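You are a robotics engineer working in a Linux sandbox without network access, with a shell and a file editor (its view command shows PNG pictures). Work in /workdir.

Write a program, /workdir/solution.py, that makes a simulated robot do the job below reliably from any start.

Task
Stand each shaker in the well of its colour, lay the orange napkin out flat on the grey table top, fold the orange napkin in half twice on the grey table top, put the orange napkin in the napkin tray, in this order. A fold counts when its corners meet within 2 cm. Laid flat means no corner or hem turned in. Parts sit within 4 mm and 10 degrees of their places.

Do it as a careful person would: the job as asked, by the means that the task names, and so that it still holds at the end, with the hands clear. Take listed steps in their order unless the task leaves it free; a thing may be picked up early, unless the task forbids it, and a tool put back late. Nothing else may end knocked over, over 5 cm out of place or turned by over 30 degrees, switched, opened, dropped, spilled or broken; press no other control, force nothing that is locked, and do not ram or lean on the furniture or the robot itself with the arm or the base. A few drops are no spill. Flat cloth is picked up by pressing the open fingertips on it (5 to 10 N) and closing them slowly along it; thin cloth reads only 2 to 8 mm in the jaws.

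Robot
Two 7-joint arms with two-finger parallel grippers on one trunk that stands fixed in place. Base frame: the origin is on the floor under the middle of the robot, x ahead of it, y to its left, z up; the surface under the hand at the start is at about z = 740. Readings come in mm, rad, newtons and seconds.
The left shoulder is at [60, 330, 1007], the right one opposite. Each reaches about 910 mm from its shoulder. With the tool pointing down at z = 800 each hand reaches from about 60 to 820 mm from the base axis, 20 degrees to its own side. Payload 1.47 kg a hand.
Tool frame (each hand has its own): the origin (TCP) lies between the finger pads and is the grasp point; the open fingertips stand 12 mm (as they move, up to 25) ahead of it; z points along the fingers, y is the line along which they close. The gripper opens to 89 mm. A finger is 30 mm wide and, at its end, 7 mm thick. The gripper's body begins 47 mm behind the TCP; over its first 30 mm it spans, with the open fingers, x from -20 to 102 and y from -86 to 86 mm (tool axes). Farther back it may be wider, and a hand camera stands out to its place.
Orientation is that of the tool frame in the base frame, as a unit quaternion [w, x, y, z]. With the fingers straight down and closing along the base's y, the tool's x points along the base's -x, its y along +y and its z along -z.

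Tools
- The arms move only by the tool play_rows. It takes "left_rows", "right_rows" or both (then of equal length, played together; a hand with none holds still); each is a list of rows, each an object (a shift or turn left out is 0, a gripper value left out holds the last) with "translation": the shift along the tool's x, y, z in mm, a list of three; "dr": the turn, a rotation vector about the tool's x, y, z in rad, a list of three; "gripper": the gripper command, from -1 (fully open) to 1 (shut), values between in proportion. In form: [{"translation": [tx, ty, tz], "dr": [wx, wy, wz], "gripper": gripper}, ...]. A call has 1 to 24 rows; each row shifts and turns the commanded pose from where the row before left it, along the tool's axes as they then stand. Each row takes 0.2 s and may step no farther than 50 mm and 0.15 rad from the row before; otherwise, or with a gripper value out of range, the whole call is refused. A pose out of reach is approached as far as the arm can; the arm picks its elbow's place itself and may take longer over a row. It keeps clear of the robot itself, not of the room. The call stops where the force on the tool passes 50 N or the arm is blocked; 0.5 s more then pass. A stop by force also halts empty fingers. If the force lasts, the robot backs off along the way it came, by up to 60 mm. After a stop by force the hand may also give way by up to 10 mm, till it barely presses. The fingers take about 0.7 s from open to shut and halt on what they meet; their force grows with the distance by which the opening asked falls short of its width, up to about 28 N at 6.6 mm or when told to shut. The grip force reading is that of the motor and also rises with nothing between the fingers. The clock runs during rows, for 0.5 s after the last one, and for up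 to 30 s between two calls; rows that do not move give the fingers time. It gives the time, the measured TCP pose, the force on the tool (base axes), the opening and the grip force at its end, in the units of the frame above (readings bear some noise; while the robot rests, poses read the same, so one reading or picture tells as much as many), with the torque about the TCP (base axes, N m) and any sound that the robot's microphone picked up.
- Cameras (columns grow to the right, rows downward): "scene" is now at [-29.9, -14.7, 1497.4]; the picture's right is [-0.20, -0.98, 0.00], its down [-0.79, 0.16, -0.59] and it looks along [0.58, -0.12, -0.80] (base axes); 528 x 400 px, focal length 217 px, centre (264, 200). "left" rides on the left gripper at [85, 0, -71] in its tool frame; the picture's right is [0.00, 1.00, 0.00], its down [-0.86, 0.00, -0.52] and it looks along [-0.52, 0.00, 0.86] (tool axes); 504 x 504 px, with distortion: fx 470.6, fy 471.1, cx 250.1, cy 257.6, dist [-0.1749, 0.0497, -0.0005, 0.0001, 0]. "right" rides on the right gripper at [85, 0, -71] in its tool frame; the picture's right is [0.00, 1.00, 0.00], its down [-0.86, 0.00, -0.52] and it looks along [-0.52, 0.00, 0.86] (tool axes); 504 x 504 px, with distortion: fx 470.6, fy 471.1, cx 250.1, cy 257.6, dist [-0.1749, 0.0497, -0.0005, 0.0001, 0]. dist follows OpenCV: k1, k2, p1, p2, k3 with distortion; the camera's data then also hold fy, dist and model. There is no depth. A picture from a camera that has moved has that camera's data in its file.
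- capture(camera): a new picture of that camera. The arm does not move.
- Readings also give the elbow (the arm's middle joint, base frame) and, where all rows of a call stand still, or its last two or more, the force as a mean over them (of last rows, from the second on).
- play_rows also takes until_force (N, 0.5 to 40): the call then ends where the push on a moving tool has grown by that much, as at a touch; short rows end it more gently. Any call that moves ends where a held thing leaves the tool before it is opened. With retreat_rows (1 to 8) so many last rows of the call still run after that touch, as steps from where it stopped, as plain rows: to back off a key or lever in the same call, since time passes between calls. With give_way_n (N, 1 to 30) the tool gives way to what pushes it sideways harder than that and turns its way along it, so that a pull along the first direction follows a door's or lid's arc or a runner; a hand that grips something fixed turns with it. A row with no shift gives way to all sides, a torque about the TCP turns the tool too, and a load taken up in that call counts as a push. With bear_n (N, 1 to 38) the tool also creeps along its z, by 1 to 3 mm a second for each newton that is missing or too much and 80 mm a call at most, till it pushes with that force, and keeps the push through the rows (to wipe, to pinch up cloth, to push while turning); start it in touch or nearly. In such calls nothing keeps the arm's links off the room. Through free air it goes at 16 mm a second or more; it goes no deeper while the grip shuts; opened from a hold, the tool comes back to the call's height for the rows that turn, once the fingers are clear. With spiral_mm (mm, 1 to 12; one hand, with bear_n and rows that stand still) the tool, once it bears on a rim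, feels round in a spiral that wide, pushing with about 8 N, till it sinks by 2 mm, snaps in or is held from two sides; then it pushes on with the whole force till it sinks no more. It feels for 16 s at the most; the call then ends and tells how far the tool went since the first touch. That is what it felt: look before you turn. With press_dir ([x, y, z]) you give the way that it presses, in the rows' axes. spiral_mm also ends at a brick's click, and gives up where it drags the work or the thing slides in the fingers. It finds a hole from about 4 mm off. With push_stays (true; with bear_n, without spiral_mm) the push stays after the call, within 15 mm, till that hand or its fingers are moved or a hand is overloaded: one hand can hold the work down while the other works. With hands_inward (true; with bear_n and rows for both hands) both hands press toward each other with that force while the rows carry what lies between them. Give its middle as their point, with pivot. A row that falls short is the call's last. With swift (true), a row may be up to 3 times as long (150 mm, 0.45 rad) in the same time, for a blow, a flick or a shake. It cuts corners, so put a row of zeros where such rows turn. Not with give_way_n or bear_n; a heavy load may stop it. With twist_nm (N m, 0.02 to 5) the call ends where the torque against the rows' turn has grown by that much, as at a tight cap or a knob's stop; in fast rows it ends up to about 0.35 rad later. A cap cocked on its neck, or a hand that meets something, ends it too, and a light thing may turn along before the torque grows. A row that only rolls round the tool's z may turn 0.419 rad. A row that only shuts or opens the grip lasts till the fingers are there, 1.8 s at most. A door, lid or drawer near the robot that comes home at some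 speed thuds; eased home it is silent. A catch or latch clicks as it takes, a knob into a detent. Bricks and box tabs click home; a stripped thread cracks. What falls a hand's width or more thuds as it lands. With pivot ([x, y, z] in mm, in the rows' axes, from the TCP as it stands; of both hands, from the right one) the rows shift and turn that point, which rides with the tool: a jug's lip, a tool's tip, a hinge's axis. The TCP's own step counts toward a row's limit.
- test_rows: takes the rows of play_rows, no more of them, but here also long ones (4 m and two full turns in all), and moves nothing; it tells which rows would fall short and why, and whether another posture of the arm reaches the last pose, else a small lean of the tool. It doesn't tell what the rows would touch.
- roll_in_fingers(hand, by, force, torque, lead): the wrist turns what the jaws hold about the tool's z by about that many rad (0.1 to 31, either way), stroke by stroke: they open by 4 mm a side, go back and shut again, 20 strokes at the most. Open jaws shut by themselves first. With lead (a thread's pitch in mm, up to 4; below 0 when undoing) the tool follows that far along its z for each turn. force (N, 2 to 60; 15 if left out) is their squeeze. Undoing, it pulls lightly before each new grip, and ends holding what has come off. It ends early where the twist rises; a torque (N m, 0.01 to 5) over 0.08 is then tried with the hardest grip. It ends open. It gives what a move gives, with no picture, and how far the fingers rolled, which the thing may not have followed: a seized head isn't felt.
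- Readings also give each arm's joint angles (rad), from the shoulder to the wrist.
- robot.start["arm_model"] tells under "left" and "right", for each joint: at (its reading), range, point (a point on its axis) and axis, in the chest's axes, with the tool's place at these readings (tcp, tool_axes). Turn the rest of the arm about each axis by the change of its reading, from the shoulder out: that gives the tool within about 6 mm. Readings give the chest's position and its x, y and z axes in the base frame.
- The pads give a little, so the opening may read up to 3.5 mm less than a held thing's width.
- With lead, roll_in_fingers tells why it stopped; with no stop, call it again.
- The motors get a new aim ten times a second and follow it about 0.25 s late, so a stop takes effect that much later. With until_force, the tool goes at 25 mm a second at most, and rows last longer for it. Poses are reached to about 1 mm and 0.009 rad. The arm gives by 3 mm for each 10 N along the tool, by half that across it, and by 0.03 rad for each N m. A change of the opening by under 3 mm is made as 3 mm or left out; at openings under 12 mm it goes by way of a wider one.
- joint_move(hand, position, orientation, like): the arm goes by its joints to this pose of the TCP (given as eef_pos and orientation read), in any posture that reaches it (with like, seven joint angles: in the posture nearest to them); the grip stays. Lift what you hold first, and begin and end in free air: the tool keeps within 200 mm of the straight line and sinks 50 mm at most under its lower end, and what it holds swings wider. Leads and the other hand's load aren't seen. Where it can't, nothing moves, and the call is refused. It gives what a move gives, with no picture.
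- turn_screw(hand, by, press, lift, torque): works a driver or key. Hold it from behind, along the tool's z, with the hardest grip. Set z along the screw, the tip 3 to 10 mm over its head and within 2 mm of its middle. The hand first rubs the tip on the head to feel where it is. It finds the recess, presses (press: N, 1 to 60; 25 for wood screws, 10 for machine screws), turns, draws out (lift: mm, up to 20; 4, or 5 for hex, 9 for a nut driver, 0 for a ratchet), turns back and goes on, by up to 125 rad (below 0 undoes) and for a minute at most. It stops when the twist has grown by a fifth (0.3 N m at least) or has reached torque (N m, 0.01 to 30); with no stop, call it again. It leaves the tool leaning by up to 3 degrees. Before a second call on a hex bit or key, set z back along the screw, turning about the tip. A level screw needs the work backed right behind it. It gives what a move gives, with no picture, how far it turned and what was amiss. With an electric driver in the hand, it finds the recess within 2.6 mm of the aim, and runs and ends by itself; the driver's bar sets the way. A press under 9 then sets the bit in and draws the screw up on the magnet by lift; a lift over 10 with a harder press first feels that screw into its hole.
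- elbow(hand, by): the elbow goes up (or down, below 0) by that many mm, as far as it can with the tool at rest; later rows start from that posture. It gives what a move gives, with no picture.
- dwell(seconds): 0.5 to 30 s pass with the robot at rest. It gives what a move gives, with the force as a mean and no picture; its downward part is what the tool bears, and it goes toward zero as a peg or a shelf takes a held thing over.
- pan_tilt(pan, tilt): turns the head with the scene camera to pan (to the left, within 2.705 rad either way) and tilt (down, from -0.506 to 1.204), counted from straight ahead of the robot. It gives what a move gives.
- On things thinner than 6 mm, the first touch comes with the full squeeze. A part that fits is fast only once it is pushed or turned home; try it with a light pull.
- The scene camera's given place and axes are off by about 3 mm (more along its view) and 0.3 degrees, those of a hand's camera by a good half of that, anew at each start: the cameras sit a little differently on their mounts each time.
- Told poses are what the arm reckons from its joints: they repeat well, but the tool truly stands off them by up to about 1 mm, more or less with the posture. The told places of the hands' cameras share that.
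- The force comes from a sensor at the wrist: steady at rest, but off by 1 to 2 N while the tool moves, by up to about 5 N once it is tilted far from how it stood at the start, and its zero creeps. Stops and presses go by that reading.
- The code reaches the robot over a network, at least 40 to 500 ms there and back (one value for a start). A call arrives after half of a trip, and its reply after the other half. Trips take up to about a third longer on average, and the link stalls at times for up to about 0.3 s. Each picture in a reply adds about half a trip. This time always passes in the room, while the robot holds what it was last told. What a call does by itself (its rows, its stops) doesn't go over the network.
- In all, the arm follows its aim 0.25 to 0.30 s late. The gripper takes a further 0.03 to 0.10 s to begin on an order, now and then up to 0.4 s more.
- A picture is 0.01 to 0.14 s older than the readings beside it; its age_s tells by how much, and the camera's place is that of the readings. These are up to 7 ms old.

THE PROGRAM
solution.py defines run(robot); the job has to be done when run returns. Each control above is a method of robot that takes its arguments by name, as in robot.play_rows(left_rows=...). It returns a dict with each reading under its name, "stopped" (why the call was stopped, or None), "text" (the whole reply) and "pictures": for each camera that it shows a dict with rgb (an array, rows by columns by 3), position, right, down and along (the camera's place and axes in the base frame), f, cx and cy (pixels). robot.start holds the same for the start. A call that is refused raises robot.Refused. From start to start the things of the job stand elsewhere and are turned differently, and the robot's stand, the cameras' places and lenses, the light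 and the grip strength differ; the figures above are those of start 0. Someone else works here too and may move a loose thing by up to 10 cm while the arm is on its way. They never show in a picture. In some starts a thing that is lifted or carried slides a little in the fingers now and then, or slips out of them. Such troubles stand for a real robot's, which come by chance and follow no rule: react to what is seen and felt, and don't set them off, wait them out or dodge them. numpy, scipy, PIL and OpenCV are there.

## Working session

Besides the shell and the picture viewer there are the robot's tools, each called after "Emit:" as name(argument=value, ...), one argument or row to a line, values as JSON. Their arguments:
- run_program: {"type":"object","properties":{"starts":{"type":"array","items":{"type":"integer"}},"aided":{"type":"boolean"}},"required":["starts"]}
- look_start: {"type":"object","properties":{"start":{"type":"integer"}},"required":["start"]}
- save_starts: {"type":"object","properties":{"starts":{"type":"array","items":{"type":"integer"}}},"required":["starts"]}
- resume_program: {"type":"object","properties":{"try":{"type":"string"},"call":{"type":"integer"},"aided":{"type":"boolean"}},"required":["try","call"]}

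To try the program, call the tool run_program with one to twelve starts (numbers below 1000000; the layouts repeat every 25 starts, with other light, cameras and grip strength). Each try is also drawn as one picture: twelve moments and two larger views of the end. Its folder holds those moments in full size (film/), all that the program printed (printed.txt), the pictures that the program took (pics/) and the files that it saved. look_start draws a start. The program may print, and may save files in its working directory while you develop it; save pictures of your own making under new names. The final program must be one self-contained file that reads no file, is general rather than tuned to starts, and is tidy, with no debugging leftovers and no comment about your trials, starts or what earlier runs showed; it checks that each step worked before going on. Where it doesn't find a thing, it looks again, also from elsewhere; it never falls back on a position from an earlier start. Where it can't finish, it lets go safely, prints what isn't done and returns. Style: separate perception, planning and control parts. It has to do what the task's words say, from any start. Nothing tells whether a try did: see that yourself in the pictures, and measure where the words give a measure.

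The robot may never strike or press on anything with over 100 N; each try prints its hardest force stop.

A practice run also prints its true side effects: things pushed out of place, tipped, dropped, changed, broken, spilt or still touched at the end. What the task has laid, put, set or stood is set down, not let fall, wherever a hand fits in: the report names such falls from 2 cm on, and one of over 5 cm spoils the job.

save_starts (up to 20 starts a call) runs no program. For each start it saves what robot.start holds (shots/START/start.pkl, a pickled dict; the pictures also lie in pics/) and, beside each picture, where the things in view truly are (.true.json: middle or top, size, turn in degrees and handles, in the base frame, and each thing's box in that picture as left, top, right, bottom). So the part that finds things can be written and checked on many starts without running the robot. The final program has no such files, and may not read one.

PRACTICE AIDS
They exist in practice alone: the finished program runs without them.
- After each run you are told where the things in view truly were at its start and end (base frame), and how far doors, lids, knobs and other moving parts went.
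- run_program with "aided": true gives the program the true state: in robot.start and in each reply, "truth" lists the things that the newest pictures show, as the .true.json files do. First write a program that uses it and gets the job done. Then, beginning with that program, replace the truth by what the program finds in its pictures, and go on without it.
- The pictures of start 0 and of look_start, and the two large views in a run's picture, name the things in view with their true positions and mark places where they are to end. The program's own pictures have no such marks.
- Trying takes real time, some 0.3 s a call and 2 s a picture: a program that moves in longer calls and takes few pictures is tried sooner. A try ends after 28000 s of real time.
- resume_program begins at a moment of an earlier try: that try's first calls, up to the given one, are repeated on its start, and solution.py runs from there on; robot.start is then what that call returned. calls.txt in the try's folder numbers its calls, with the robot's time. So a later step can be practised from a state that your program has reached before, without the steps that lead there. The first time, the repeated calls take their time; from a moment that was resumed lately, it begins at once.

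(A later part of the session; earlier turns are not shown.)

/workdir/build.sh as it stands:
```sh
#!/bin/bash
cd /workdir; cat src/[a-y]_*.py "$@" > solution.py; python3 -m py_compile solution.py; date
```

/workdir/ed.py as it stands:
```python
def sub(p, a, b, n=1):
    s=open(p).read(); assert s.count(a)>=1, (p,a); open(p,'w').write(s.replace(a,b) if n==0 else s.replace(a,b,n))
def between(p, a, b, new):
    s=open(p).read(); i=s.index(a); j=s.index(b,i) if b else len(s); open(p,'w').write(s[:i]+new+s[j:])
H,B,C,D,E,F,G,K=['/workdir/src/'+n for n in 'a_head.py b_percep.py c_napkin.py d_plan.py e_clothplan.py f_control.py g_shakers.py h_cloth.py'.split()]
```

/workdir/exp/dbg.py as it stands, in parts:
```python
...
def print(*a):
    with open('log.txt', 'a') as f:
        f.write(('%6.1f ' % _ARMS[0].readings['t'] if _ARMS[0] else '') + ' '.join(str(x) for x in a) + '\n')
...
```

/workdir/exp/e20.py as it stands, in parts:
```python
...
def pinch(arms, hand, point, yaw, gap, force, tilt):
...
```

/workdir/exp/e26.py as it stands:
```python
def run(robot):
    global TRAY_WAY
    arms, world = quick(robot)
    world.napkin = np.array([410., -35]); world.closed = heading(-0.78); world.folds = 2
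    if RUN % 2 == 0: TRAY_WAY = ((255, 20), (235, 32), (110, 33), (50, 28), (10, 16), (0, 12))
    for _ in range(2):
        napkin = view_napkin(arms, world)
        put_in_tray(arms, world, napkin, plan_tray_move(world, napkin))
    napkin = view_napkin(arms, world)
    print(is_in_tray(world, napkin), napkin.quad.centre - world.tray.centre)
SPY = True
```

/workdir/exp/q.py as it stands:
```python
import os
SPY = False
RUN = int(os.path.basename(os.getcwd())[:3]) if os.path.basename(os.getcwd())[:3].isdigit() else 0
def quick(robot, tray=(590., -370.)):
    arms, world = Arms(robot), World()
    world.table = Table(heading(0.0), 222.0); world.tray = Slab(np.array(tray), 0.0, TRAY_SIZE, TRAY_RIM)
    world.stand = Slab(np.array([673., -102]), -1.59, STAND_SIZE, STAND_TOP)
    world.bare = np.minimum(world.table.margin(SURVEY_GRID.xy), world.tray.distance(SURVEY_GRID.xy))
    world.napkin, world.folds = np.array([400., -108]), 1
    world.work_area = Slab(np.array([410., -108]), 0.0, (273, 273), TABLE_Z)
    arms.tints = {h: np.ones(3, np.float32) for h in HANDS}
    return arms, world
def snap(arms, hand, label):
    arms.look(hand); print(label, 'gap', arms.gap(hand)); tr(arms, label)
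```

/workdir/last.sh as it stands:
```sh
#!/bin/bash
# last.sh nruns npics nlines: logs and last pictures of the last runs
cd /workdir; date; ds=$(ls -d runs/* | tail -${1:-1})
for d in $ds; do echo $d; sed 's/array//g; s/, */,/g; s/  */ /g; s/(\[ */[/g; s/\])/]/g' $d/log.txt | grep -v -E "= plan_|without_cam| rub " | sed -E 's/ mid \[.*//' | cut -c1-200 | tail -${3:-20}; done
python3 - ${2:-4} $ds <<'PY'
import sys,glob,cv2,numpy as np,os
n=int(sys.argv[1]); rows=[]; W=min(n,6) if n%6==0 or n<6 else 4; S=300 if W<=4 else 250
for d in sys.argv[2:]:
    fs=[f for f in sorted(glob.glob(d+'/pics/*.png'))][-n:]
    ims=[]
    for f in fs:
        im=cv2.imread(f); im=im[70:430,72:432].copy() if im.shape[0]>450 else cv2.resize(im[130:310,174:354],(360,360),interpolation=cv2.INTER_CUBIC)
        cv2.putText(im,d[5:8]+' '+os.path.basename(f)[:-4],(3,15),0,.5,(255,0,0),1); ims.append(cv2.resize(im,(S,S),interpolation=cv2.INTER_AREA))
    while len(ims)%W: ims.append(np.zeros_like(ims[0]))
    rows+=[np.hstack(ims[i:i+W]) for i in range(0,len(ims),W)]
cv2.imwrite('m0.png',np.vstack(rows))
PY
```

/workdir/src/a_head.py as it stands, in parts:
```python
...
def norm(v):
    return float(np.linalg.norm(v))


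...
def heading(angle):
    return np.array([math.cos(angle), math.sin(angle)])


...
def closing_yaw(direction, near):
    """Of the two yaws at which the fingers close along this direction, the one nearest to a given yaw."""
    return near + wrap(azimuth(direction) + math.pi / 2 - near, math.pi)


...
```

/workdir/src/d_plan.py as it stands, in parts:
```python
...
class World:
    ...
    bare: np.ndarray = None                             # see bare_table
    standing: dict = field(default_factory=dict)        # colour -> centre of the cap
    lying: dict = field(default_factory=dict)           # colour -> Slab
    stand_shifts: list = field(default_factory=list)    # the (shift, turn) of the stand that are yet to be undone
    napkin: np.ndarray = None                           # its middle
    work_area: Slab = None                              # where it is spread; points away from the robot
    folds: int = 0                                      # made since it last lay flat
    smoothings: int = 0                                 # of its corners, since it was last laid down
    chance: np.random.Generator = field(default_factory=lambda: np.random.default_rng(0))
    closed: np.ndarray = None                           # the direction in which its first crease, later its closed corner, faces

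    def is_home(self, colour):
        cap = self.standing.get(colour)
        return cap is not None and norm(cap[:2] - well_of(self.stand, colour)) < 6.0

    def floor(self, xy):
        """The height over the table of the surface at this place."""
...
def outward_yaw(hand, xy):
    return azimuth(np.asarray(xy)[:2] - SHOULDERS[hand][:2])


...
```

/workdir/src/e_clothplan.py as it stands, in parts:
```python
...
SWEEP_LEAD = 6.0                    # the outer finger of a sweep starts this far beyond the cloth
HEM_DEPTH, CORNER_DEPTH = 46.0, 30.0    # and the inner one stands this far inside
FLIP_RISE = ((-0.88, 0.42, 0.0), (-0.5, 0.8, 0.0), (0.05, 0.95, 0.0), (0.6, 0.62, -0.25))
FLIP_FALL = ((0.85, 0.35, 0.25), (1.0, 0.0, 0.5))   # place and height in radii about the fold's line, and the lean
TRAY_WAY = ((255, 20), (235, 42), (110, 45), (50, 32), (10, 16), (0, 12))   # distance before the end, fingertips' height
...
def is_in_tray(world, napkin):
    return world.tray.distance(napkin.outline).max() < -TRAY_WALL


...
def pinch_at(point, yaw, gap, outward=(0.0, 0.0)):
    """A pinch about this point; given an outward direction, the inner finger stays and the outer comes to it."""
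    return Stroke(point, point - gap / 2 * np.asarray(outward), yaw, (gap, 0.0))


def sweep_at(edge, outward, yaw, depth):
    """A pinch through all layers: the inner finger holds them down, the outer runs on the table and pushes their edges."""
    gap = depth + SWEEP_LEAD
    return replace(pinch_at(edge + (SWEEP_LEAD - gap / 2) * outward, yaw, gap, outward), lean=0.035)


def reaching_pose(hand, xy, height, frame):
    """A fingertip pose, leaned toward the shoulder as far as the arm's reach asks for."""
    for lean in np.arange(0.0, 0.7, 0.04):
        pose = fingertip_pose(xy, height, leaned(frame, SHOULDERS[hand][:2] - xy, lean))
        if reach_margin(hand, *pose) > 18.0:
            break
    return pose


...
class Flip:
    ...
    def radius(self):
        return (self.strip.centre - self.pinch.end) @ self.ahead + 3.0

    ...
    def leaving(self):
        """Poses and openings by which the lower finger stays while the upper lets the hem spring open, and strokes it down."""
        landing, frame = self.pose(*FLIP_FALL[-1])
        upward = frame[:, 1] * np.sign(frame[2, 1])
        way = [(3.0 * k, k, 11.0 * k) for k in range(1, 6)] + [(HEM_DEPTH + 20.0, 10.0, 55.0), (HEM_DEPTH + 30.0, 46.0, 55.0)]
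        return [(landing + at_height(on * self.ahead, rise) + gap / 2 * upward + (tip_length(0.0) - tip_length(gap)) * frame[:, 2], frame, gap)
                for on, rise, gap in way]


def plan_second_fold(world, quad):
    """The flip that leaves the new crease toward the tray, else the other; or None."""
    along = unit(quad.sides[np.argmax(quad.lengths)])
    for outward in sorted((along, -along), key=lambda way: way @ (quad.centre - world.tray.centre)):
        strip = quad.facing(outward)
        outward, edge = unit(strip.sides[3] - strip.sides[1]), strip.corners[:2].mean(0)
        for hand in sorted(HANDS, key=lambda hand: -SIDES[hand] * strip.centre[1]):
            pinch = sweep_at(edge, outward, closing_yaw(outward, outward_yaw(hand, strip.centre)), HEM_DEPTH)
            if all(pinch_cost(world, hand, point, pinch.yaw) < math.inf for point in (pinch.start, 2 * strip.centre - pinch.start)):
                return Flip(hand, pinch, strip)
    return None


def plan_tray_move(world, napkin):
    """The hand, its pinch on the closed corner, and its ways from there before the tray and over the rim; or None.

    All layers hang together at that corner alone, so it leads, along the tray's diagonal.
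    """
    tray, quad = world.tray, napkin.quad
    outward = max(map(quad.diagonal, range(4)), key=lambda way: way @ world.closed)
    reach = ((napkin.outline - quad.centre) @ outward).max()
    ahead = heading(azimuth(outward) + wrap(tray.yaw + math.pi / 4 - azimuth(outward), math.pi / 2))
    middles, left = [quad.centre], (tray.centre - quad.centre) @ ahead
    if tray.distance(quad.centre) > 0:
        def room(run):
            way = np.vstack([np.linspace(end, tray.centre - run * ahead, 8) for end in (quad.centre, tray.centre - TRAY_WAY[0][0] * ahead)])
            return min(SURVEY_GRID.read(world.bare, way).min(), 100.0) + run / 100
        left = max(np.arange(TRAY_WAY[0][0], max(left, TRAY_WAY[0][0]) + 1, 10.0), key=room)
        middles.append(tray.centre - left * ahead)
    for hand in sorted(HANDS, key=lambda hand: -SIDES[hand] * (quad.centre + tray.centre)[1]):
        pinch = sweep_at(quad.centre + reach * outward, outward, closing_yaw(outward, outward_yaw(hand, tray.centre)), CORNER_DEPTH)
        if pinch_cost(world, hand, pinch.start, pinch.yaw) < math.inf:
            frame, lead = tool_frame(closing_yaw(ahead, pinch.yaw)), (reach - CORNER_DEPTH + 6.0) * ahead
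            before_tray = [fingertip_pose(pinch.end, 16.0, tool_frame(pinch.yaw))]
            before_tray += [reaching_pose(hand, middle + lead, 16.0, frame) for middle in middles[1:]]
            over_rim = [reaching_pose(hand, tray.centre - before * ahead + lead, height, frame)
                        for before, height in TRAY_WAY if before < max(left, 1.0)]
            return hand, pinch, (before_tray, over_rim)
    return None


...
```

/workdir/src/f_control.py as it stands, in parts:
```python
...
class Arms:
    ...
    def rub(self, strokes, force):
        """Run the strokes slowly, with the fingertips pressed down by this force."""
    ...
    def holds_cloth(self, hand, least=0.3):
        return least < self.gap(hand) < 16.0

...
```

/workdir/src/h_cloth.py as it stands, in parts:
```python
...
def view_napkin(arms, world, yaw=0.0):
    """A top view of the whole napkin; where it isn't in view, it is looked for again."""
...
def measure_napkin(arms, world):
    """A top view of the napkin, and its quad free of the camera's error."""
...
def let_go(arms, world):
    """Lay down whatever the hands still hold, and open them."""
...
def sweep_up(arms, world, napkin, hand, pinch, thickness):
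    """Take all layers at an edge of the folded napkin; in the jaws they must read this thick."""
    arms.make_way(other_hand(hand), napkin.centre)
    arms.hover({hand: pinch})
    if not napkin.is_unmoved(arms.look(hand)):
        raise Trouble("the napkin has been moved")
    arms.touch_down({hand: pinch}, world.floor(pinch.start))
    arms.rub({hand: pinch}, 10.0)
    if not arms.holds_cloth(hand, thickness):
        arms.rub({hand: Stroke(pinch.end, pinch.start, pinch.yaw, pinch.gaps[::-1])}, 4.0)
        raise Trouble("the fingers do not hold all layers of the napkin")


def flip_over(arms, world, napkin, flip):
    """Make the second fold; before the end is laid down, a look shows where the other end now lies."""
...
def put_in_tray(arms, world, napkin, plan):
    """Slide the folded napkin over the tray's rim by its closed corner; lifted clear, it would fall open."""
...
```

```bash
cd /workdir && ./last.sh 1 12 50; grep rub $(ls -d runs/* | tail -1)/log.txt
```

```text
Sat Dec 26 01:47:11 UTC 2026
runs/051_start2
 361.8 n0361.png area 0.250 len [137.8 135.1 134.8 135. ] gaps [4.7 1.6 1. 2.3] rag 3.2 rum 1447
 361.8 TRUTH [[347,35,742],[351,28,747],[351,26,754],[348,32,741]] 0.27 760.0 sides [9,7,15,3] diag 16 8
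 372.8 pinched (34,0.085,8.0) gap 4.8
 372.8 TRUTH pinched (34,0.085,8.0) [[351,34,742],[355,28,747],[355,26,754],[352,32,741]] 0.25 762.0 sides [9,7,15,2] diag 15 8
 374.9 lifted gap 2.4
 374.9 TRUTH lifted [[353,37,742],[357,30,747],[357,27,754],[354,35,741]] 0.25 780.0 sides [9,8,16,2] diag 16 8
 382.9 n0382.png area 0.246 len [133.2 133.2 136.6 136.6] gaps [4.6 3.6 1.2 2.4] rag 3.2 rum 1546
 382.9 TRUTH [[353,35,742],[357,28,747],[357,24,753],[354,33,741]] 0.26 759.0 sides [9,7,15,2] diag 16 8
 394.0 pinched (42,0.07,8.0) gap 6.4
 394.0 TRUTH pinched (42,0.07,8.0) [[348,36,742],[351,30,748],[351,25,754],[348,34,741]] 0.22 769.0 sides [9,8,16,2] diag 17 9
 396.1 lifted gap 2.8
 396.1 TRUTH lifted [[346,39,742],[349,32,750],[350,20,752],[347,37,741]] 0.23 781.0 sides [11,12,20,2] diag 22 10
 404.2 n0404.png area 0.247 len [132.9 132.9 136.4 138.7] gaps [6.6 4. 1.8 1.9] rag 4.4 rum 2279
 404.2 TRUTH [[346,38,742],[350,31,749],[348,19,752],[347,36,741]] 0.26 761.0 sides [11,13,20,2] diag 22 10
 415.3 pinched (42,0.035,8.0) gap 5.2
 415.3 TRUTH pinched (42,0.035,8.0) [[349,43,742],[353,35,750],[354,23,752],[350,40,741]] 0.24 768.0 sides [12,12,21,3] diag 23 11
 417.4 lifted gap 3.2
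 417.4 TRUTH lifted [[350,44,742],[353,35,750],[355,22,750],[350,41,741]] 0.23 786.0 sides [12,13,22,3] diag 24 11
 425.6 n0425.png area 0.244 len [134. 129. 135.9 139.9] gaps [7.1 5.3 1.5 1.6] rag 4.4 rum 1516
 425.6 TRUTH [[347,45,742],[351,37,749],[351,27,752],[347,42,741]] 0.26 764.0 sides [11,10,19,3] diag 21 10
 437.0 pinched (50,0.06,8.0) gap 5.2
 437.0 TRUTH pinched (50,0.06,8.0) [[348,45,742],[352,37,750],[355,29,752],[349,43,741]] 0.22 769.0 sides [12,9,19,2] diag 20 11
 439.6 lifted gap 2.8
 439.6 TRUTH lifted [[349,52,742],[353,43,750],[355,35,753],[349,50,741]] 0.22 793.0 sides [13,9,20,2] diag 21 12
 447.6 n0447.png area 0.244 len [134.7 129.9 134.4 138.4] gaps [6.2 5. 1.3 0.3] rag 4.1 rum 1290
 447.6 TRUTH [[348,51,742],[353,42,749],[353,34,753],[349,48,741]] 0.26 759.0 sides [12,9,19,3] diag 21 11
 372.8    rub ('r', (40.0, 0.0), array([459.2, -75.7, 766.6]), 4.8, array([ 0.7, -1.1,  8.2]))
 394.0    rub ('r', (48.0, 0.0), array([450.1, -68.2, 766.6]), 6.4, array([ 0.5, -1.4,  8.5]))
 415.3    rub ('r', (48.0, 0.0), array([443.1, -63.6, 766.8]), 5.2, array([ 1.1, -0.7,  8.7]))
 437.0    rub ('r', (56.0, 0.0), array([432.9, -51.8, 766.8]), 5.2, array([ 0. , -1.2,  9. ]))
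```

View /workdir/m0.png

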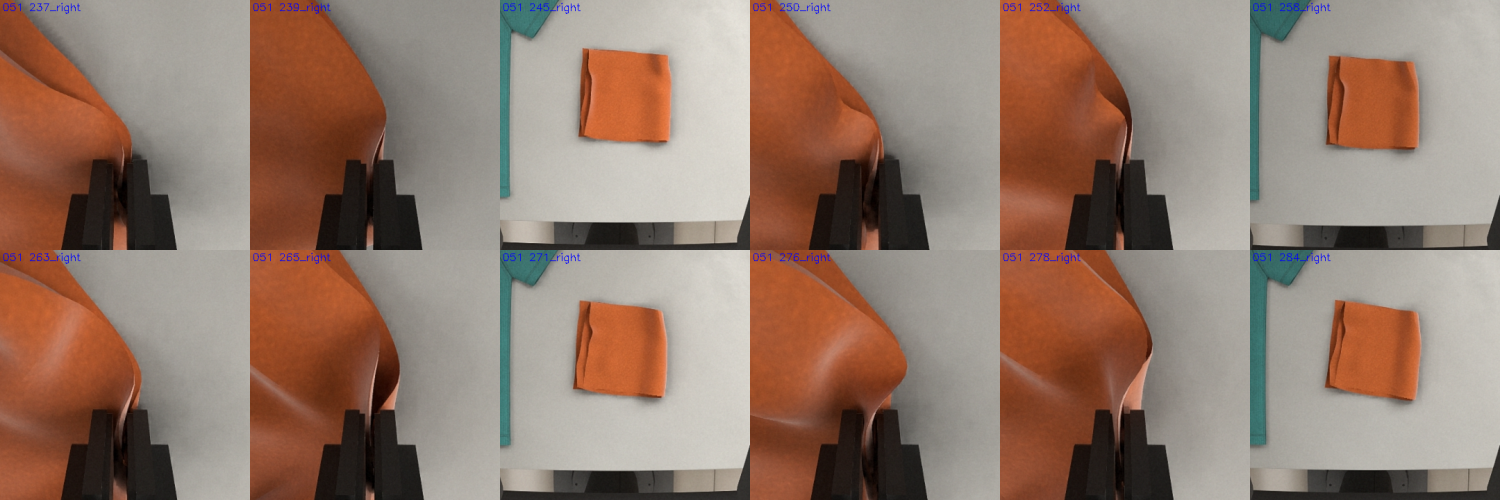

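```bash
cd /workdir && python3 - <<'E'
from ed import *
sub(E,'HEM_DEPTH, CORNER_DEPTH = 46.0, 30.0    # and the inner one stands this far inside','HEM_SWEEP, CORNER_SWEEP = (46.0, 1.8), (35.0, 3.4)  # the inner one stands so far inside, on cloth that is so thick')
between(E,'def sweep_at','def reaching_pose','''def sweep_at(edge, outward, yaw, depth, thickness):
    """A pinch through all layers: the inner finger holds them down, the outer runs on the table and pushes their edges."""
    gap = depth + SWEEP_LEAD
    return replace(pinch_at(edge + (SWEEP_LEAD - gap / 2) * outward, yaw, gap, outward), lean=thickness / gap)


''')
sub(E,'outward_yaw(hand, strip.centre)), HEM_DEPTH)','outward_yaw(hand, strip.centre)), *HEM_SWEEP)')
sub(E,'outward_yaw(hand, tray.centre)), CORNER_DEPTH)','outward_yaw(hand, tray.centre)), *CORNER_SWEEP)')
sub(E,'(reach - CORNER_DEPTH + 6.0) * ahead','(norm(pinch.end - quad.centre) + 6.0) * ahead')
sub(E,'[(HEM_DEPTH + 20.0, 10.0, 55.0), (HEM_DEPTH + 30.0, 46.0, 55.0)]','[(66.0, 10.0, 55.0), (76.0, 46.0, 55.0)]')
sub(E,'@ self.ahead + 3.0','@ self.ahead + 4.0')
sub(E,'FLIP_FALL = ((0.85, 0.35, 0.25), (1.0, 0.0, 0.5))','FLIP_FALL = ((0.88, 0.35, 0.25), (1.05, 0.0, 0.5))')
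sub(K,'''    arms.rub({hand: pinch}, 10.0)
    if not arms.holds_cloth(hand, thickness)''','''    arms.rub({hand: pinch}, 9.0)
    if not arms.holds_cloth(hand, thickness)''')
E
sed -i 's/if RUN % 2 == 0:/if RUN % 2 == 1:/' exp/e26.py; ./build.sh exp/dbg.py exp/q.py exp/e26.py
```

```text
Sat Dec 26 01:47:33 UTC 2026
```

Emit:
resume_program(
  try="048_start2",
  call=182,
  aided=true,
)

```text
start 2: the program crashed; ended at 391 s after 16 calls; force stops 0; side effects: none; picture: runs/052_start2/film.png
truly, at the start (base frame, mm): cruet stand middle [673.0, -102.0, 751.0], turned -91.0 degrees; paprika shaker middle [475.0, 7.0, 772.0], turned -10.0 degrees; garlic shaker middle [466.0, -67.0, 772.0], turned 72.0 degrees; parsley shaker middle [473.0, -139.0, 772.0], turned -88.0 degrees; pepper shaker middle [772.0, -175.0, 772.0], turned 21.0 degrees; sea salt shaker middle [578.0, -206.0, 772.0], turned -91.0 degrees; orange napkin middle [344.0, -351.0, 756.0], its own corners [[287.0, -282.0, 742.0], [277.0, -430.0, 743.0], [402.0, -436.0, 741.0], [391.0, -257.0, 741.0]], 36% lying open; grey table top top [580.0, 175.0, 740.0], turned 90.0 degrees; napkin tray top [590.0, -370.0, 745.0], turned -90.0 degrees; napkin tray middle [590.0, -370.0, 752.0], turned -90.0 degrees; teal t-shirt middle [491.0, 310.0, 742.0], its own corners (two of the hem, then the upper outer ends) [[259.0, 144.0, 742.0], [259.0, 477.0, 742.0], [606.0, 563.0, 743.0], [606.0, 58.0, 743.0]], the middle of its top edge [694.0, 310.0, 742.0], 100% lying open
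truly, at the end (base frame, mm): cruet stand middle [673.0, -102.0, 751.0], turned -91.0 degrees; paprika shaker middle [675.0, 10.0, 780.0], turned 11.0 degrees; garlic shaker middle [674.0, -47.0, 780.0], turned 94.0 degrees; parsley shaker middle [673.0, -103.0, 780.0], turned -43.0 degrees; pepper shaker middle [673.0, -158.0, 780.0], turned 75.0 degrees; sea salt shaker middle [671.0, -214.0, 780.0], turned -34.0 degrees; orange napkin middle [587.0, -372.0, 748.0], its own corners [[522.0, -302.0, 746.0], [530.0, -311.0, 753.0], [528.0, -321.0, 757.0], [518.0, -302.0, 746.0]], 26% lying open; grey table top top [580.0, 175.0, 740.0], turned 90.0 degrees; napkin tray top [590.0, -370.0, 745.0], turned -90.0 degrees; napkin tray middle [590.0, -370.0, 752.0], turned -90.0 degrees; teal t-shirt middle [491.0, 310.0, 742.0], its own corners (two of the hem, then the upper outer ends) [[259.0, 144.0, 742.0], [259.0, 477.0, 742.0], [606.0, 563.0, 743.0], [606.0, 58.0, 743.0]], the middle of its top edge [694.0, 310.0, 742.0], 100% lying open
Traceback (most recent call last):
  File "solution.py", line 2174, in run
    put_in_tray(arms, world, napkin, plan_tray_move(world, napkin))
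    ~~~~~~~~~~~^^^^^^^^^^^^^^^^^^^^^^^^^^^^^^^^^^^^^^^^^^^^^^^^^^^^
  File "solution.py", line 2126, in g
    r = f(*a, **k)
  File "solution.py", line 2014, in put_in_tray
    hand, pinch, ways = plan
    ^^^^^^^^^^^^^^^^^
TypeError: cannot unpack non-iterable NoneType object
```

```bash
cd /workdir && ./last.sh 1 12 50; tail -3 $(ls -d runs/* | tail -1)/printed.txt; grep rub $(ls -d runs/* | tail -1)/log.txt
```

```text
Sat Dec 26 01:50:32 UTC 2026
runs/052_start2
 361.8 n0361.png area 0.250 len [137.8 135.1 134.8 135. ] gaps [4.7 1.6 1. 2.3] rag 3.2 rum 1447
 361.8 TRUTH [[347,35,742],[351,28,747],[351,26,754],[348,32,741]] 0.27 760.0 sides [9,7,15,3] diag 16 8
 361.8 > put_in_tray call 2 []
 376.1 carry ('r',[-2. ,0.1,-5.2],2.8)
 376.1 TRUTH carried [[285,-40,742],[287,-48,749],[287,-57,753],[285,-42,741]] 0.25 768.0 sides [11,10,19,2] diag 20 10
 383.5 carry ('r',[-0. ,1.2,1.1],2.8)
 383.5 TRUTH carried [[523,-303,747],[532,-315,755],[531,-326,757],[519,-304,746]] 0.25 772.0 sides [17,11,27,4] diag 26 19
 390.2 n0390.png area 0.259 len [133.9 135.8 142.6 142. ] gaps [4.8 4. 5.8 1.7] rag 5.8 rum 1742
 390.2 TRUTH [[522,-302,746],[530,-311,753],[528,-321,757],[518,-302,746]] 0.26 765.0 sides [14,11,24,4] diag 23 17
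 390.2 > put_in_tray call 16 []
    hand, pinch, ways = plan
    ^^^^^^^^^^^^^^^^^
TypeError: cannot unpack non-iterable NoneType object
 373.4    rub ('r', (41.0, 0.0), array([458.4, -75. , 766.5]), 6.0, array([ 0.4, -1.7,  9.7]))
```

View /workdir/m0.png

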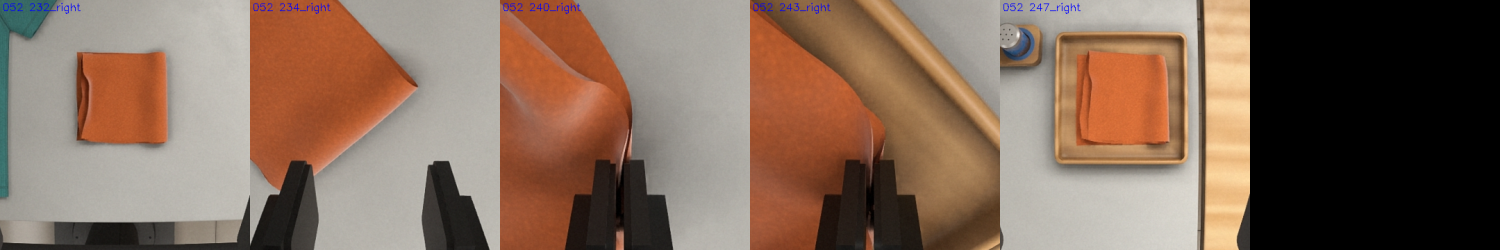

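```bash
cd /workdir && python3 - <<'E'
from ed import *
sub(E,'HEM_SWEEP, CORNER_SWEEP = (46.0, 1.8), (35.0, 3.4)  # the inner one stands so far inside, on cloth that is so thick',
'''HEM_DEPTH = 46.0                    # and the inner one stands this far inside
CORNER_DEPTHS = (27.0, 31.0, 35.0, 40.0)    # in turn; the deeper a pinch on the closed corner, the more it draws the top layer
LAYER = 0.85                        # the cloth's thickness under a fingertip''')
sub(E,'depth, thickness):','depth, layers):'); sub(E,'lean=thickness / gap','lean=layers * LAYER / gap')
sub(E,'*HEM_SWEEP)','HEM_DEPTH, 2)')
sub(E,'''        pinch = sweep_at(quad.centre + reach * outward, outward, closing_yaw(outward, outward_yaw(hand, tray.centre)), *CORNER_SWEEP)
''','''        yaw = closing_yaw(outward, outward_yaw(hand, tray.centre))
        pinch = sweep_at(quad.centre + reach * outward, outward, yaw, CORNER_DEPTHS[min(world.misses, len(CORNER_DEPTHS) - 1)], 4)
''')
sub(E,'FLIP_FALL = ((0.88, 0.35, 0.25), (1.05, 0.0, 0.5))','FLIP_FALL = ((0.92, 0.35, 0.25), (1.11, 0.0, 0.5))')
sub(D,"    chance: np.random","    misses: int = 0                                     # of the pinch that is due\n    chance: np.random")
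sub(K,'''    if not arms.holds_cloth(hand, thickness):
''','''    world.misses = 0 if arms.holds_cloth(hand, thickness) else world.misses + 1
    if world.misses:
''')
E
cat > exp/e25.py <<'E'
def run(robot):
    arms, world = quick(robot)
    world.napkin = np.array([410., -108]); world.closed = heading(0.0)
    napkin, quad = measure_napkin(arms, world)
    flip_over(arms, world, napkin, plan_second_fold(world, quad))
    print('CALL', arms.calls)
    for _ in range(3):
        napkin = view_napkin(arms, world)
        try: put_in_tray(arms, world, napkin, plan_tray_move(world, napkin)); break
        except Trouble as t: print(t); let_go(arms, world)
    napkin = view_napkin(arms, world)
    print(is_in_tray(world, napkin), napkin.quad.centre - world.tray.centre)
SPY = True
E
./build.sh exp/dbg.py exp/q.py exp/e25.py
```

```text
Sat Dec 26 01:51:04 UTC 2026
```

Emit:
resume_program(
  try="030_start2",
  call=165,
  aided=true,
)

```text
start 2: the program ran to its end; ended at 384 s after 30 calls; force stops 0; side effects: none; picture: runs/053_start2/film.png
truly, at the start (base frame, mm): cruet stand middle [673.0, -102.0, 751.0], turned -91.0 degrees; paprika shaker middle [475.0, 7.0, 772.0], turned -10.0 degrees; garlic shaker middle [466.0, -67.0, 772.0], turned 72.0 degrees; parsley shaker middle [473.0, -139.0, 772.0], turned -88.0 degrees; pepper shaker middle [772.0, -175.0, 772.0], turned 21.0 degrees; sea salt shaker middle [578.0, -206.0, 772.0], turned -91.0 degrees; orange napkin middle [344.0, -351.0, 756.0], its own corners [[287.0, -282.0, 742.0], [277.0, -430.0, 743.0], [402.0, -436.0, 741.0], [391.0, -257.0, 741.0]], 36% lying open; grey table top top [580.0, 175.0, 740.0], turned 90.0 degrees; napkin tray top [590.0, -370.0,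 745.0], turned -90.0 degrees; napkin tray middle [590.0, -370.0, 752.0], turned -90.0 degrees; teal t-shirt middle [491.0, 310.0, 742.0], its own corners (two of the hem, then the upper outer ends) [[259.0, 144.0, 742.0], [259.0, 477.0, 742.0], [606.0, 563.0, 743.0], [606.0, 58.0, 743.0]], the middle of its top edge [694.0, 310.0, 742.0], 100% lying open
truly, at the end (base frame, mm): cruet stand middle [673.0, -102.0, 751.0], turned -91.0 degrees; paprika shaker middle [675.0, 10.0, 780.0], turned 11.0 degrees; garlic shaker middle [674.0, -47.0, 780.0], turned 94.0 degrees; parsley shaker middle [673.0, -103.0, 780.0], turned -43.0 degrees; pepper shaker middle [673.0, -158.0, 780.0], turned 75.0 degrees; sea salt shaker middle [671.0, -214.0, 780.0], turned -34.0 degrees; orange napkin middle [591.0, -364.0, 748.0], its own corners [[534.0, -293.0, 746.0], [535.0, -297.0, 751.0], [531.0, -303.0, 759.0], [533.0, -294.0, 746.0]], 27% lying open; grey table top top [580.0, 175.0, 740.0], turned 90.0 degrees; napkin tray top [590.0, -370.0, 745.0], turned -90.0 degrees; napkin tray middle [590.0, -370.0, 752.0], turned -90.0 degrees; teal t-shirt middle [491.0, 310.0, 742.0], its own corners (two of the hem, then the upper outer ends) [[259.0, 144.0, 742.0], [259.0, 477.0, 742.0], [606.0, 563.0, 743.0], [606.0, 58.0, 743.0]], the middle of its top edge [694.0, 310.0, 742.0], 100% lying open
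```

```bash
cd /workdir && ./last.sh 1 6 50; tail -3 $(ls -d runs/* | tail -1)/printed.txt; grep rub $(ls -d runs/* | tail -1)/log.txt
```

```text
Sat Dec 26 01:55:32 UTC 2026
runs/053_start2
 323.1 n0323.png area 0.505 len [137.3 277. 134.6 271.5] gaps [7.1 0.5 0.2 0.3] rag 5.4 rum 0
 323.1 TRUTH [[345,28,741],[348,-241,746],[349,-248,741],[346,25,741]] 0.5 754.0 sides [269,9,273,3] diag 276 266
 327.7 n0327.png area 0.503 len [137. 276.5 134.2 271.8] gaps [6.8 0.8 0.1 0.3] rag 5.6 rum 0
 327.7 TRUTH [[345,28,741],[348,-241,746],[349,-248,741],[346,25,741]] 0.5 754.0 sides [269,9,273,3] diag 276 266
 327.7 > flip_over call 4 []
 343.8 carry ('r',[-0.6,1. ,-4.7],6.4)
 344.9 n0344c.png area 0.190 cut len [ 52.9 132.1 149.3 151.6] gaps [ 3.8 4.7 2.2 15.9] rag 77.4 rum 924
 344.9 = corner_shift [4.8 6.3]
 347.9 carry ('r',[0.1,-0.7,0.3],6.4)
 352.8 CALL 14
 355.5 n0355.png area 0.253 len [136.4 134.1 136.8 139.5] gaps [3.9 1.1 0.4 5.5] rag 3.8 rum 972
 355.5 TRUTH [[348,37,742],[351,36,747],[350,34,754],[349,35,741]] 0.27 760.0 sides [6,7,13,2] diag 13 6
 355.5 > put_in_tray call 16 []
 369.6 carry ('r',[-1.5,-0.1,-4.9],2.0)
 369.6 TRUTH carried [[360,-5,742],[361,-8,747],[355,-12,752],[359,-7,741]] 0.26 769.0 sides [6,9,13,2] diag 13 6
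 377.0 carry ('r',[1.3,0.7,0.6],2.0)
 377.0 TRUTH carried [[534,-293,746],[535,-297,751],[531,-304,760],[533,-295,746]] 0.26 762.0 sides [6,12,17,2] diag 18 6
 383.7 n0383.png area 0.258 len [135.3 135.3 139.5 142.3] gaps [3.3 5.9 0.5 5.5] rag 4.6 rum 341
 383.7 TRUTH [[534,-293,746],[535,-297,751],[531,-303,759],[533,-294,746]] 0.27 759.0 sides [6,11,16,1] diag 17 6
 383.7 True [3.6 5.8]
 339.7    rub ('r', (52.0, 0.0), array([ 414.3, -201.4,  765.7]), 7.2, array([-0.9, -1.6,  9.8]))
 366.9    rub ('r', (33.0, 0.0), array([463.2, -79.5, 766.5]), 2.0, array([ 0.3, -1.3, 10.2]))
```

View /workdir/m0.png

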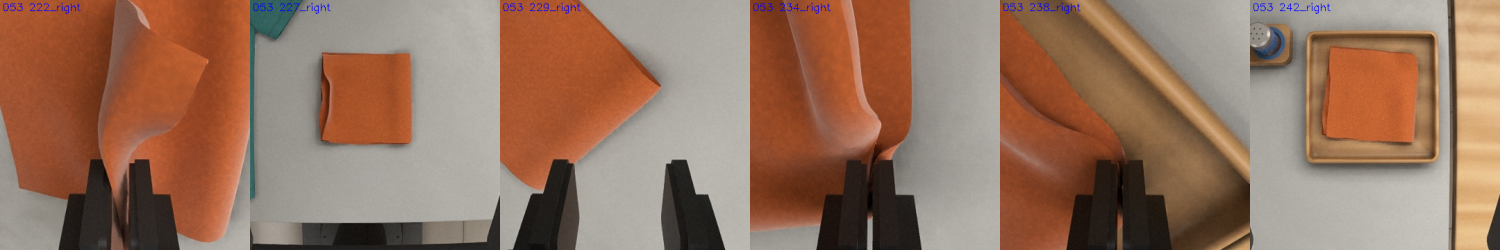

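```bash
cd /workdir && ls && wc -l src/*.py && cat build.sh && cat src/a_head.py
```

```text
__pycache__
build.sh
camlib.py
ed.py
exp
last.sh
lay.py
lg.sh
lg2.sh
m0.png
m1.png
m2.png
mont.py
offl.py
pics
r.png
runs
shots
show.py
solution.py
src
src_bak1
src_bak2
src_bak3
src_bak4
src_bak5
start0
t1.py
t10.py
t11.py
t12.py
t13.py
t2.py
t3.py
t4.py
t5.py
t6.py
t7.py
t8.py
t9.py
   223 src/a_head.py
   345 src/b_percep.py
   171 src/c_napkin.py
   281 src/d_plan.py
   303 src/e_clothplan.py
   199 src/f_control.py
   239 src/g_shakers.py
   303 src/h_cloth.py
   112 src/lib0.py
  2176 total
#!/bin/bash
cd /workdir; cat src/[a-y]_*.py "$@" > solution.py; python3 -m py_compile solution.py; date
"""Stand the shakers in their wells, spread the napkin, fold it twice and lay it in the tray.

Lengths are in mm, angles in rad, forces in N; places are in the base frame unless named otherwise.
The file has five parts: geometry, perception, planning, control and the job's steps.
"""
import copy
import math
from dataclasses import dataclass, field, replace
from functools import lru_cache
from itertools import permutations, product, zip_longest

import cv2
import numpy as np
from scipy import ndimage
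from scipy.optimize import linear_sum_assignment
from scipy.spatial import KDTree
from scipy.spatial.transform import Rotation

HANDS = ("left", "right")
TABLE_Z, TABLE_DEPTH = 740.0, 718.0

COLOURS = ("red", "yellow", "green", "black", "blue")   # the wells' order along the stand
SHAKER_RADIUS, SHAKER_HEIGHT = 18.0, 64.0
CAP_HOLE_CIRCLE = 8.0                                   # radius on which six of a cap's seven holes lie
FILLING_SIZE, FILLING_OFFSET = (50.0, 34.0), 5.0        # the filling's middle lies this far toward the foot
STAND_SIZE = (288.0, 60.0)
STAND_TOP = TABLE_Z + 22.0
WELL_PITCH, WELL_RADIUS, RING_RADIUS = 56.0, 19.0, 25.3
WELL_FLOOR = TABLE_Z + 8.0
TRAY_SIZE, TRAY_WALL = (196.0, 196.0), 8.0
TRAY_RIM, TRAY_FLOOR = TABLE_Z + 24.0, TABLE_Z + 5.0
NAPKIN_SIDE = 273.0

FULL_GAP, FINGER_WIDTH = 89.0, 30.0
CAMERA_IN_TOOL = np.array([85.0, 0.0, -71.0])
CAMERA_PITCH = 0.546                                    # at this tilt of the tool its camera looks straight down
UP = np.array([0.0, 0.0, 1.0])


class Trouble(Exception):
    """A step did not work out as planned."""


# ======================================================================================================
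# Geometry
# ======================================================================================================

def norm(v):
    return float(np.linalg.norm(v))


def unit(v):
    v = np.asarray(v, float)
    return v / (np.linalg.norm(v) + 1e-12)


def heading(angle):
    return np.array([math.cos(angle), math.sin(angle)])


def azimuth(v):
    return math.atan2(v[1], v[0])


def left_of(v):
    return np.array([-v[1], v[0]])


def wrap(angle, period=2 * math.pi):
    return (angle + period / 2) % period - period / 2


def at_height(xy, z):
    """Points of the plan, given a height."""
    xy = np.asarray(xy, float)[..., :2]
    return np.concatenate([xy, np.full(xy.shape[:-1] + (1,), float(z))], axis=-1)


def turn_matrix(vector):
    return Rotation.from_rotvec(vector).as_matrix()


def turn_vector(matrix):
    return Rotation.from_matrix(matrix).as_rotvec()


def tool_frame(yaw, tilt=0.0):
    """Tool axes with the fingers down and the camera's side toward yaw; tilt swings the tips toward yaw."""
    out = at_height(heading(yaw), 0.0)
    z = out * math.sin(tilt) - UP * math.cos(tilt)
    x = out * math.cos(tilt) + UP * math.sin(tilt)
    return np.column_stack([x, np.cross(z, x), z])


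def leaned(frame, toward, angle):
    """The frame with the tool's back end leaned toward a direction of the plan."""
    return turn_matrix(angle * at_height(left_of(unit(toward)), 0.0)) @ frame


def closing_yaw(direction, near):
    """Of the two yaws at which the fingers close along this direction, the one nearest to a given yaw."""
    return near + wrap(azimuth(direction) + math.pi / 2 - near, math.pi)


def fingertip_pose(xy, height, frame):
    """The tool pose that has the shut fingers' tips at this height over the table."""
    return at_height(xy, TABLE_Z + height) - tip_length(0.0) * frame[:, 2], frame


def camera_pose(place, yaw=0.0, tilt=CAMERA_PITCH):
    """The tool pose that brings the hand's camera to this place."""
    frame = tool_frame(yaw, tilt)
    return np.asarray(place, float) - frame @ CAMERA_IN_TOOL, frame


def tip_length(gap):
    """How far the fingertips stand ahead of the TCP; the fingers swing on links."""
    return math.sqrt(61.6 ** 2 - (gap / 2 - 6.0) ** 2) - 36.1


def gripper_boxes(gap):
    """The gripper as boxes (low corner, high corner) in the tool frame; the fingers' boxes come first."""
    tip, inner = tip_length(gap), gap / 2
    elbow_y, elbow_z = np.interp(gap, [0, 44, 89], [54, 73, 87]), np.interp(gap, [0, 44, 89], [-35, -46, -64])
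    half = [((-16, inner, tip - 9), (16, inner + 7.5, tip)),
            ((-16, inner, tip - 40), (16, inner + 14.5, tip - 8)),
            ((-16, inner + 1, -50), (16, inner + 17, tip - 40)),
            ((-16, max(inner - 10, 0), -50), (16, inner + 1, tip - 50))]
    for share in (0.33, 0.66, 1.0):
        y = inner + 17 + share * (elbow_y - inner - 17)
        z = tip - 44 + (share - 0.33) * (elbow_z - tip + 44)
        half.append(((-9, y - 16, z - 22), (9, y, z)))
    boxes = []
    for low, high in half:
        boxes += [(low, high), ((low[0], -high[1], low[2]), (high[0], -low[1], high[2]))]
    boxes += [((-26, -53, -100), (26, 53, -47)), ((-38, -50, -250), (38, 50, -100)),
              ((-58, -16, -121), (-30, 16, -79)), ((72, -14, -101), (109, 14, -64))]
    return [(np.array(low, float), np.array(high, float)) for low, high in boxes]


@dataclass
class Slab:
    """An upright box on the table, such as the stand or the tray."""
    centre: np.ndarray
    yaw: float
    size: tuple
    top: float

    def point(self, along, across=0.0):
        axis = heading(self.yaw)
        return self.centre + along * axis + across * left_of(axis)

    def outline(self):
        """Points all round its edge."""
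        shares = np.linspace(-0.5, 0.5, 17)
        return np.array([self.point(*np.multiply(pair, self.size)) for share in shares for end in (-0.5, 0.5)
                         for pair in ((share, end), (end, share))])

    def moved(self, shift, turn):
        return replace(self, centre=self.centre + shift, yaw=self.yaw + turn)

    def distance(self, xy):
        """Signed distance in the plan from the outline."""
        axis = heading(self.yaw)
        offset = np.asarray(xy)[..., :2] - self.centre
        over = np.abs(np.stack([offset @ axis, offset @ left_of(axis)], -1)) - np.array(self.size) / 2
        return np.linalg.norm(np.maximum(over, 0), axis=-1) + np.minimum(over.max(-1), 0)


@dataclass
class Quad:
    """A four-sided outline in the plan; its corners run anticlockwise, side k from corner k to corner k + 1."""
    corners: np.ndarray

    @property
    def centre(self):
        return self.corners.mean(0)

    @property
    def sides(self):
        return np.roll(self.corners, -1, 0) - self.corners

    @property
    def lengths(self):
        return np.linalg.norm(self.sides, axis=1)

    def facing(self, direction):
        """The same outline, numbered so that side 0 is the one that faces this direction."""
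        first = np.argmax([-left_of(unit(side)) @ direction for side in self.sides])
        return Quad(np.roll(self.corners, -first, 0))

    def diagonal(self, k):
        """The direction in which corner k points."""
        return unit(self.corners[k] - self.corners[k - 2])


def well_of(stand, colour):
    return stand.point((COLOURS.index(colour) - 2) * WELL_PITCH)


class Grid:
    """A raster over the plan; rows run along x and columns along y."""

    def __init__(self, low, high, step):
        self.low, self.step = np.array(low, float), float(step)
        axes = [np.arange(a, b + step / 2, step) for a, b in zip(low, high)]
        self.xy = np.stack(np.meshgrid(*axes, indexing="ij"), -1)
        self.shape = self.xy.shape[:2]

    @classmethod
    def around(cls, centre, half, step):
        return cls(np.asarray(centre)[:2] - half, np.asarray(centre)[:2] + half, step)

    def place(self, cells):
        return self.low + np.asarray(cells, float) * self.step

    def read(self, layer, xy, order=1):
        """The layer's values at points of the plan; zero outside the raster."""
        cells = (np.asarray(xy, float)[..., :2] - self.low) / self.step
        values = ndimage.map_coordinates(layer.astype(np.float32), cells.reshape(-1, 2).T, order=order)
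        return values.reshape(cells.shape[:-1])
```

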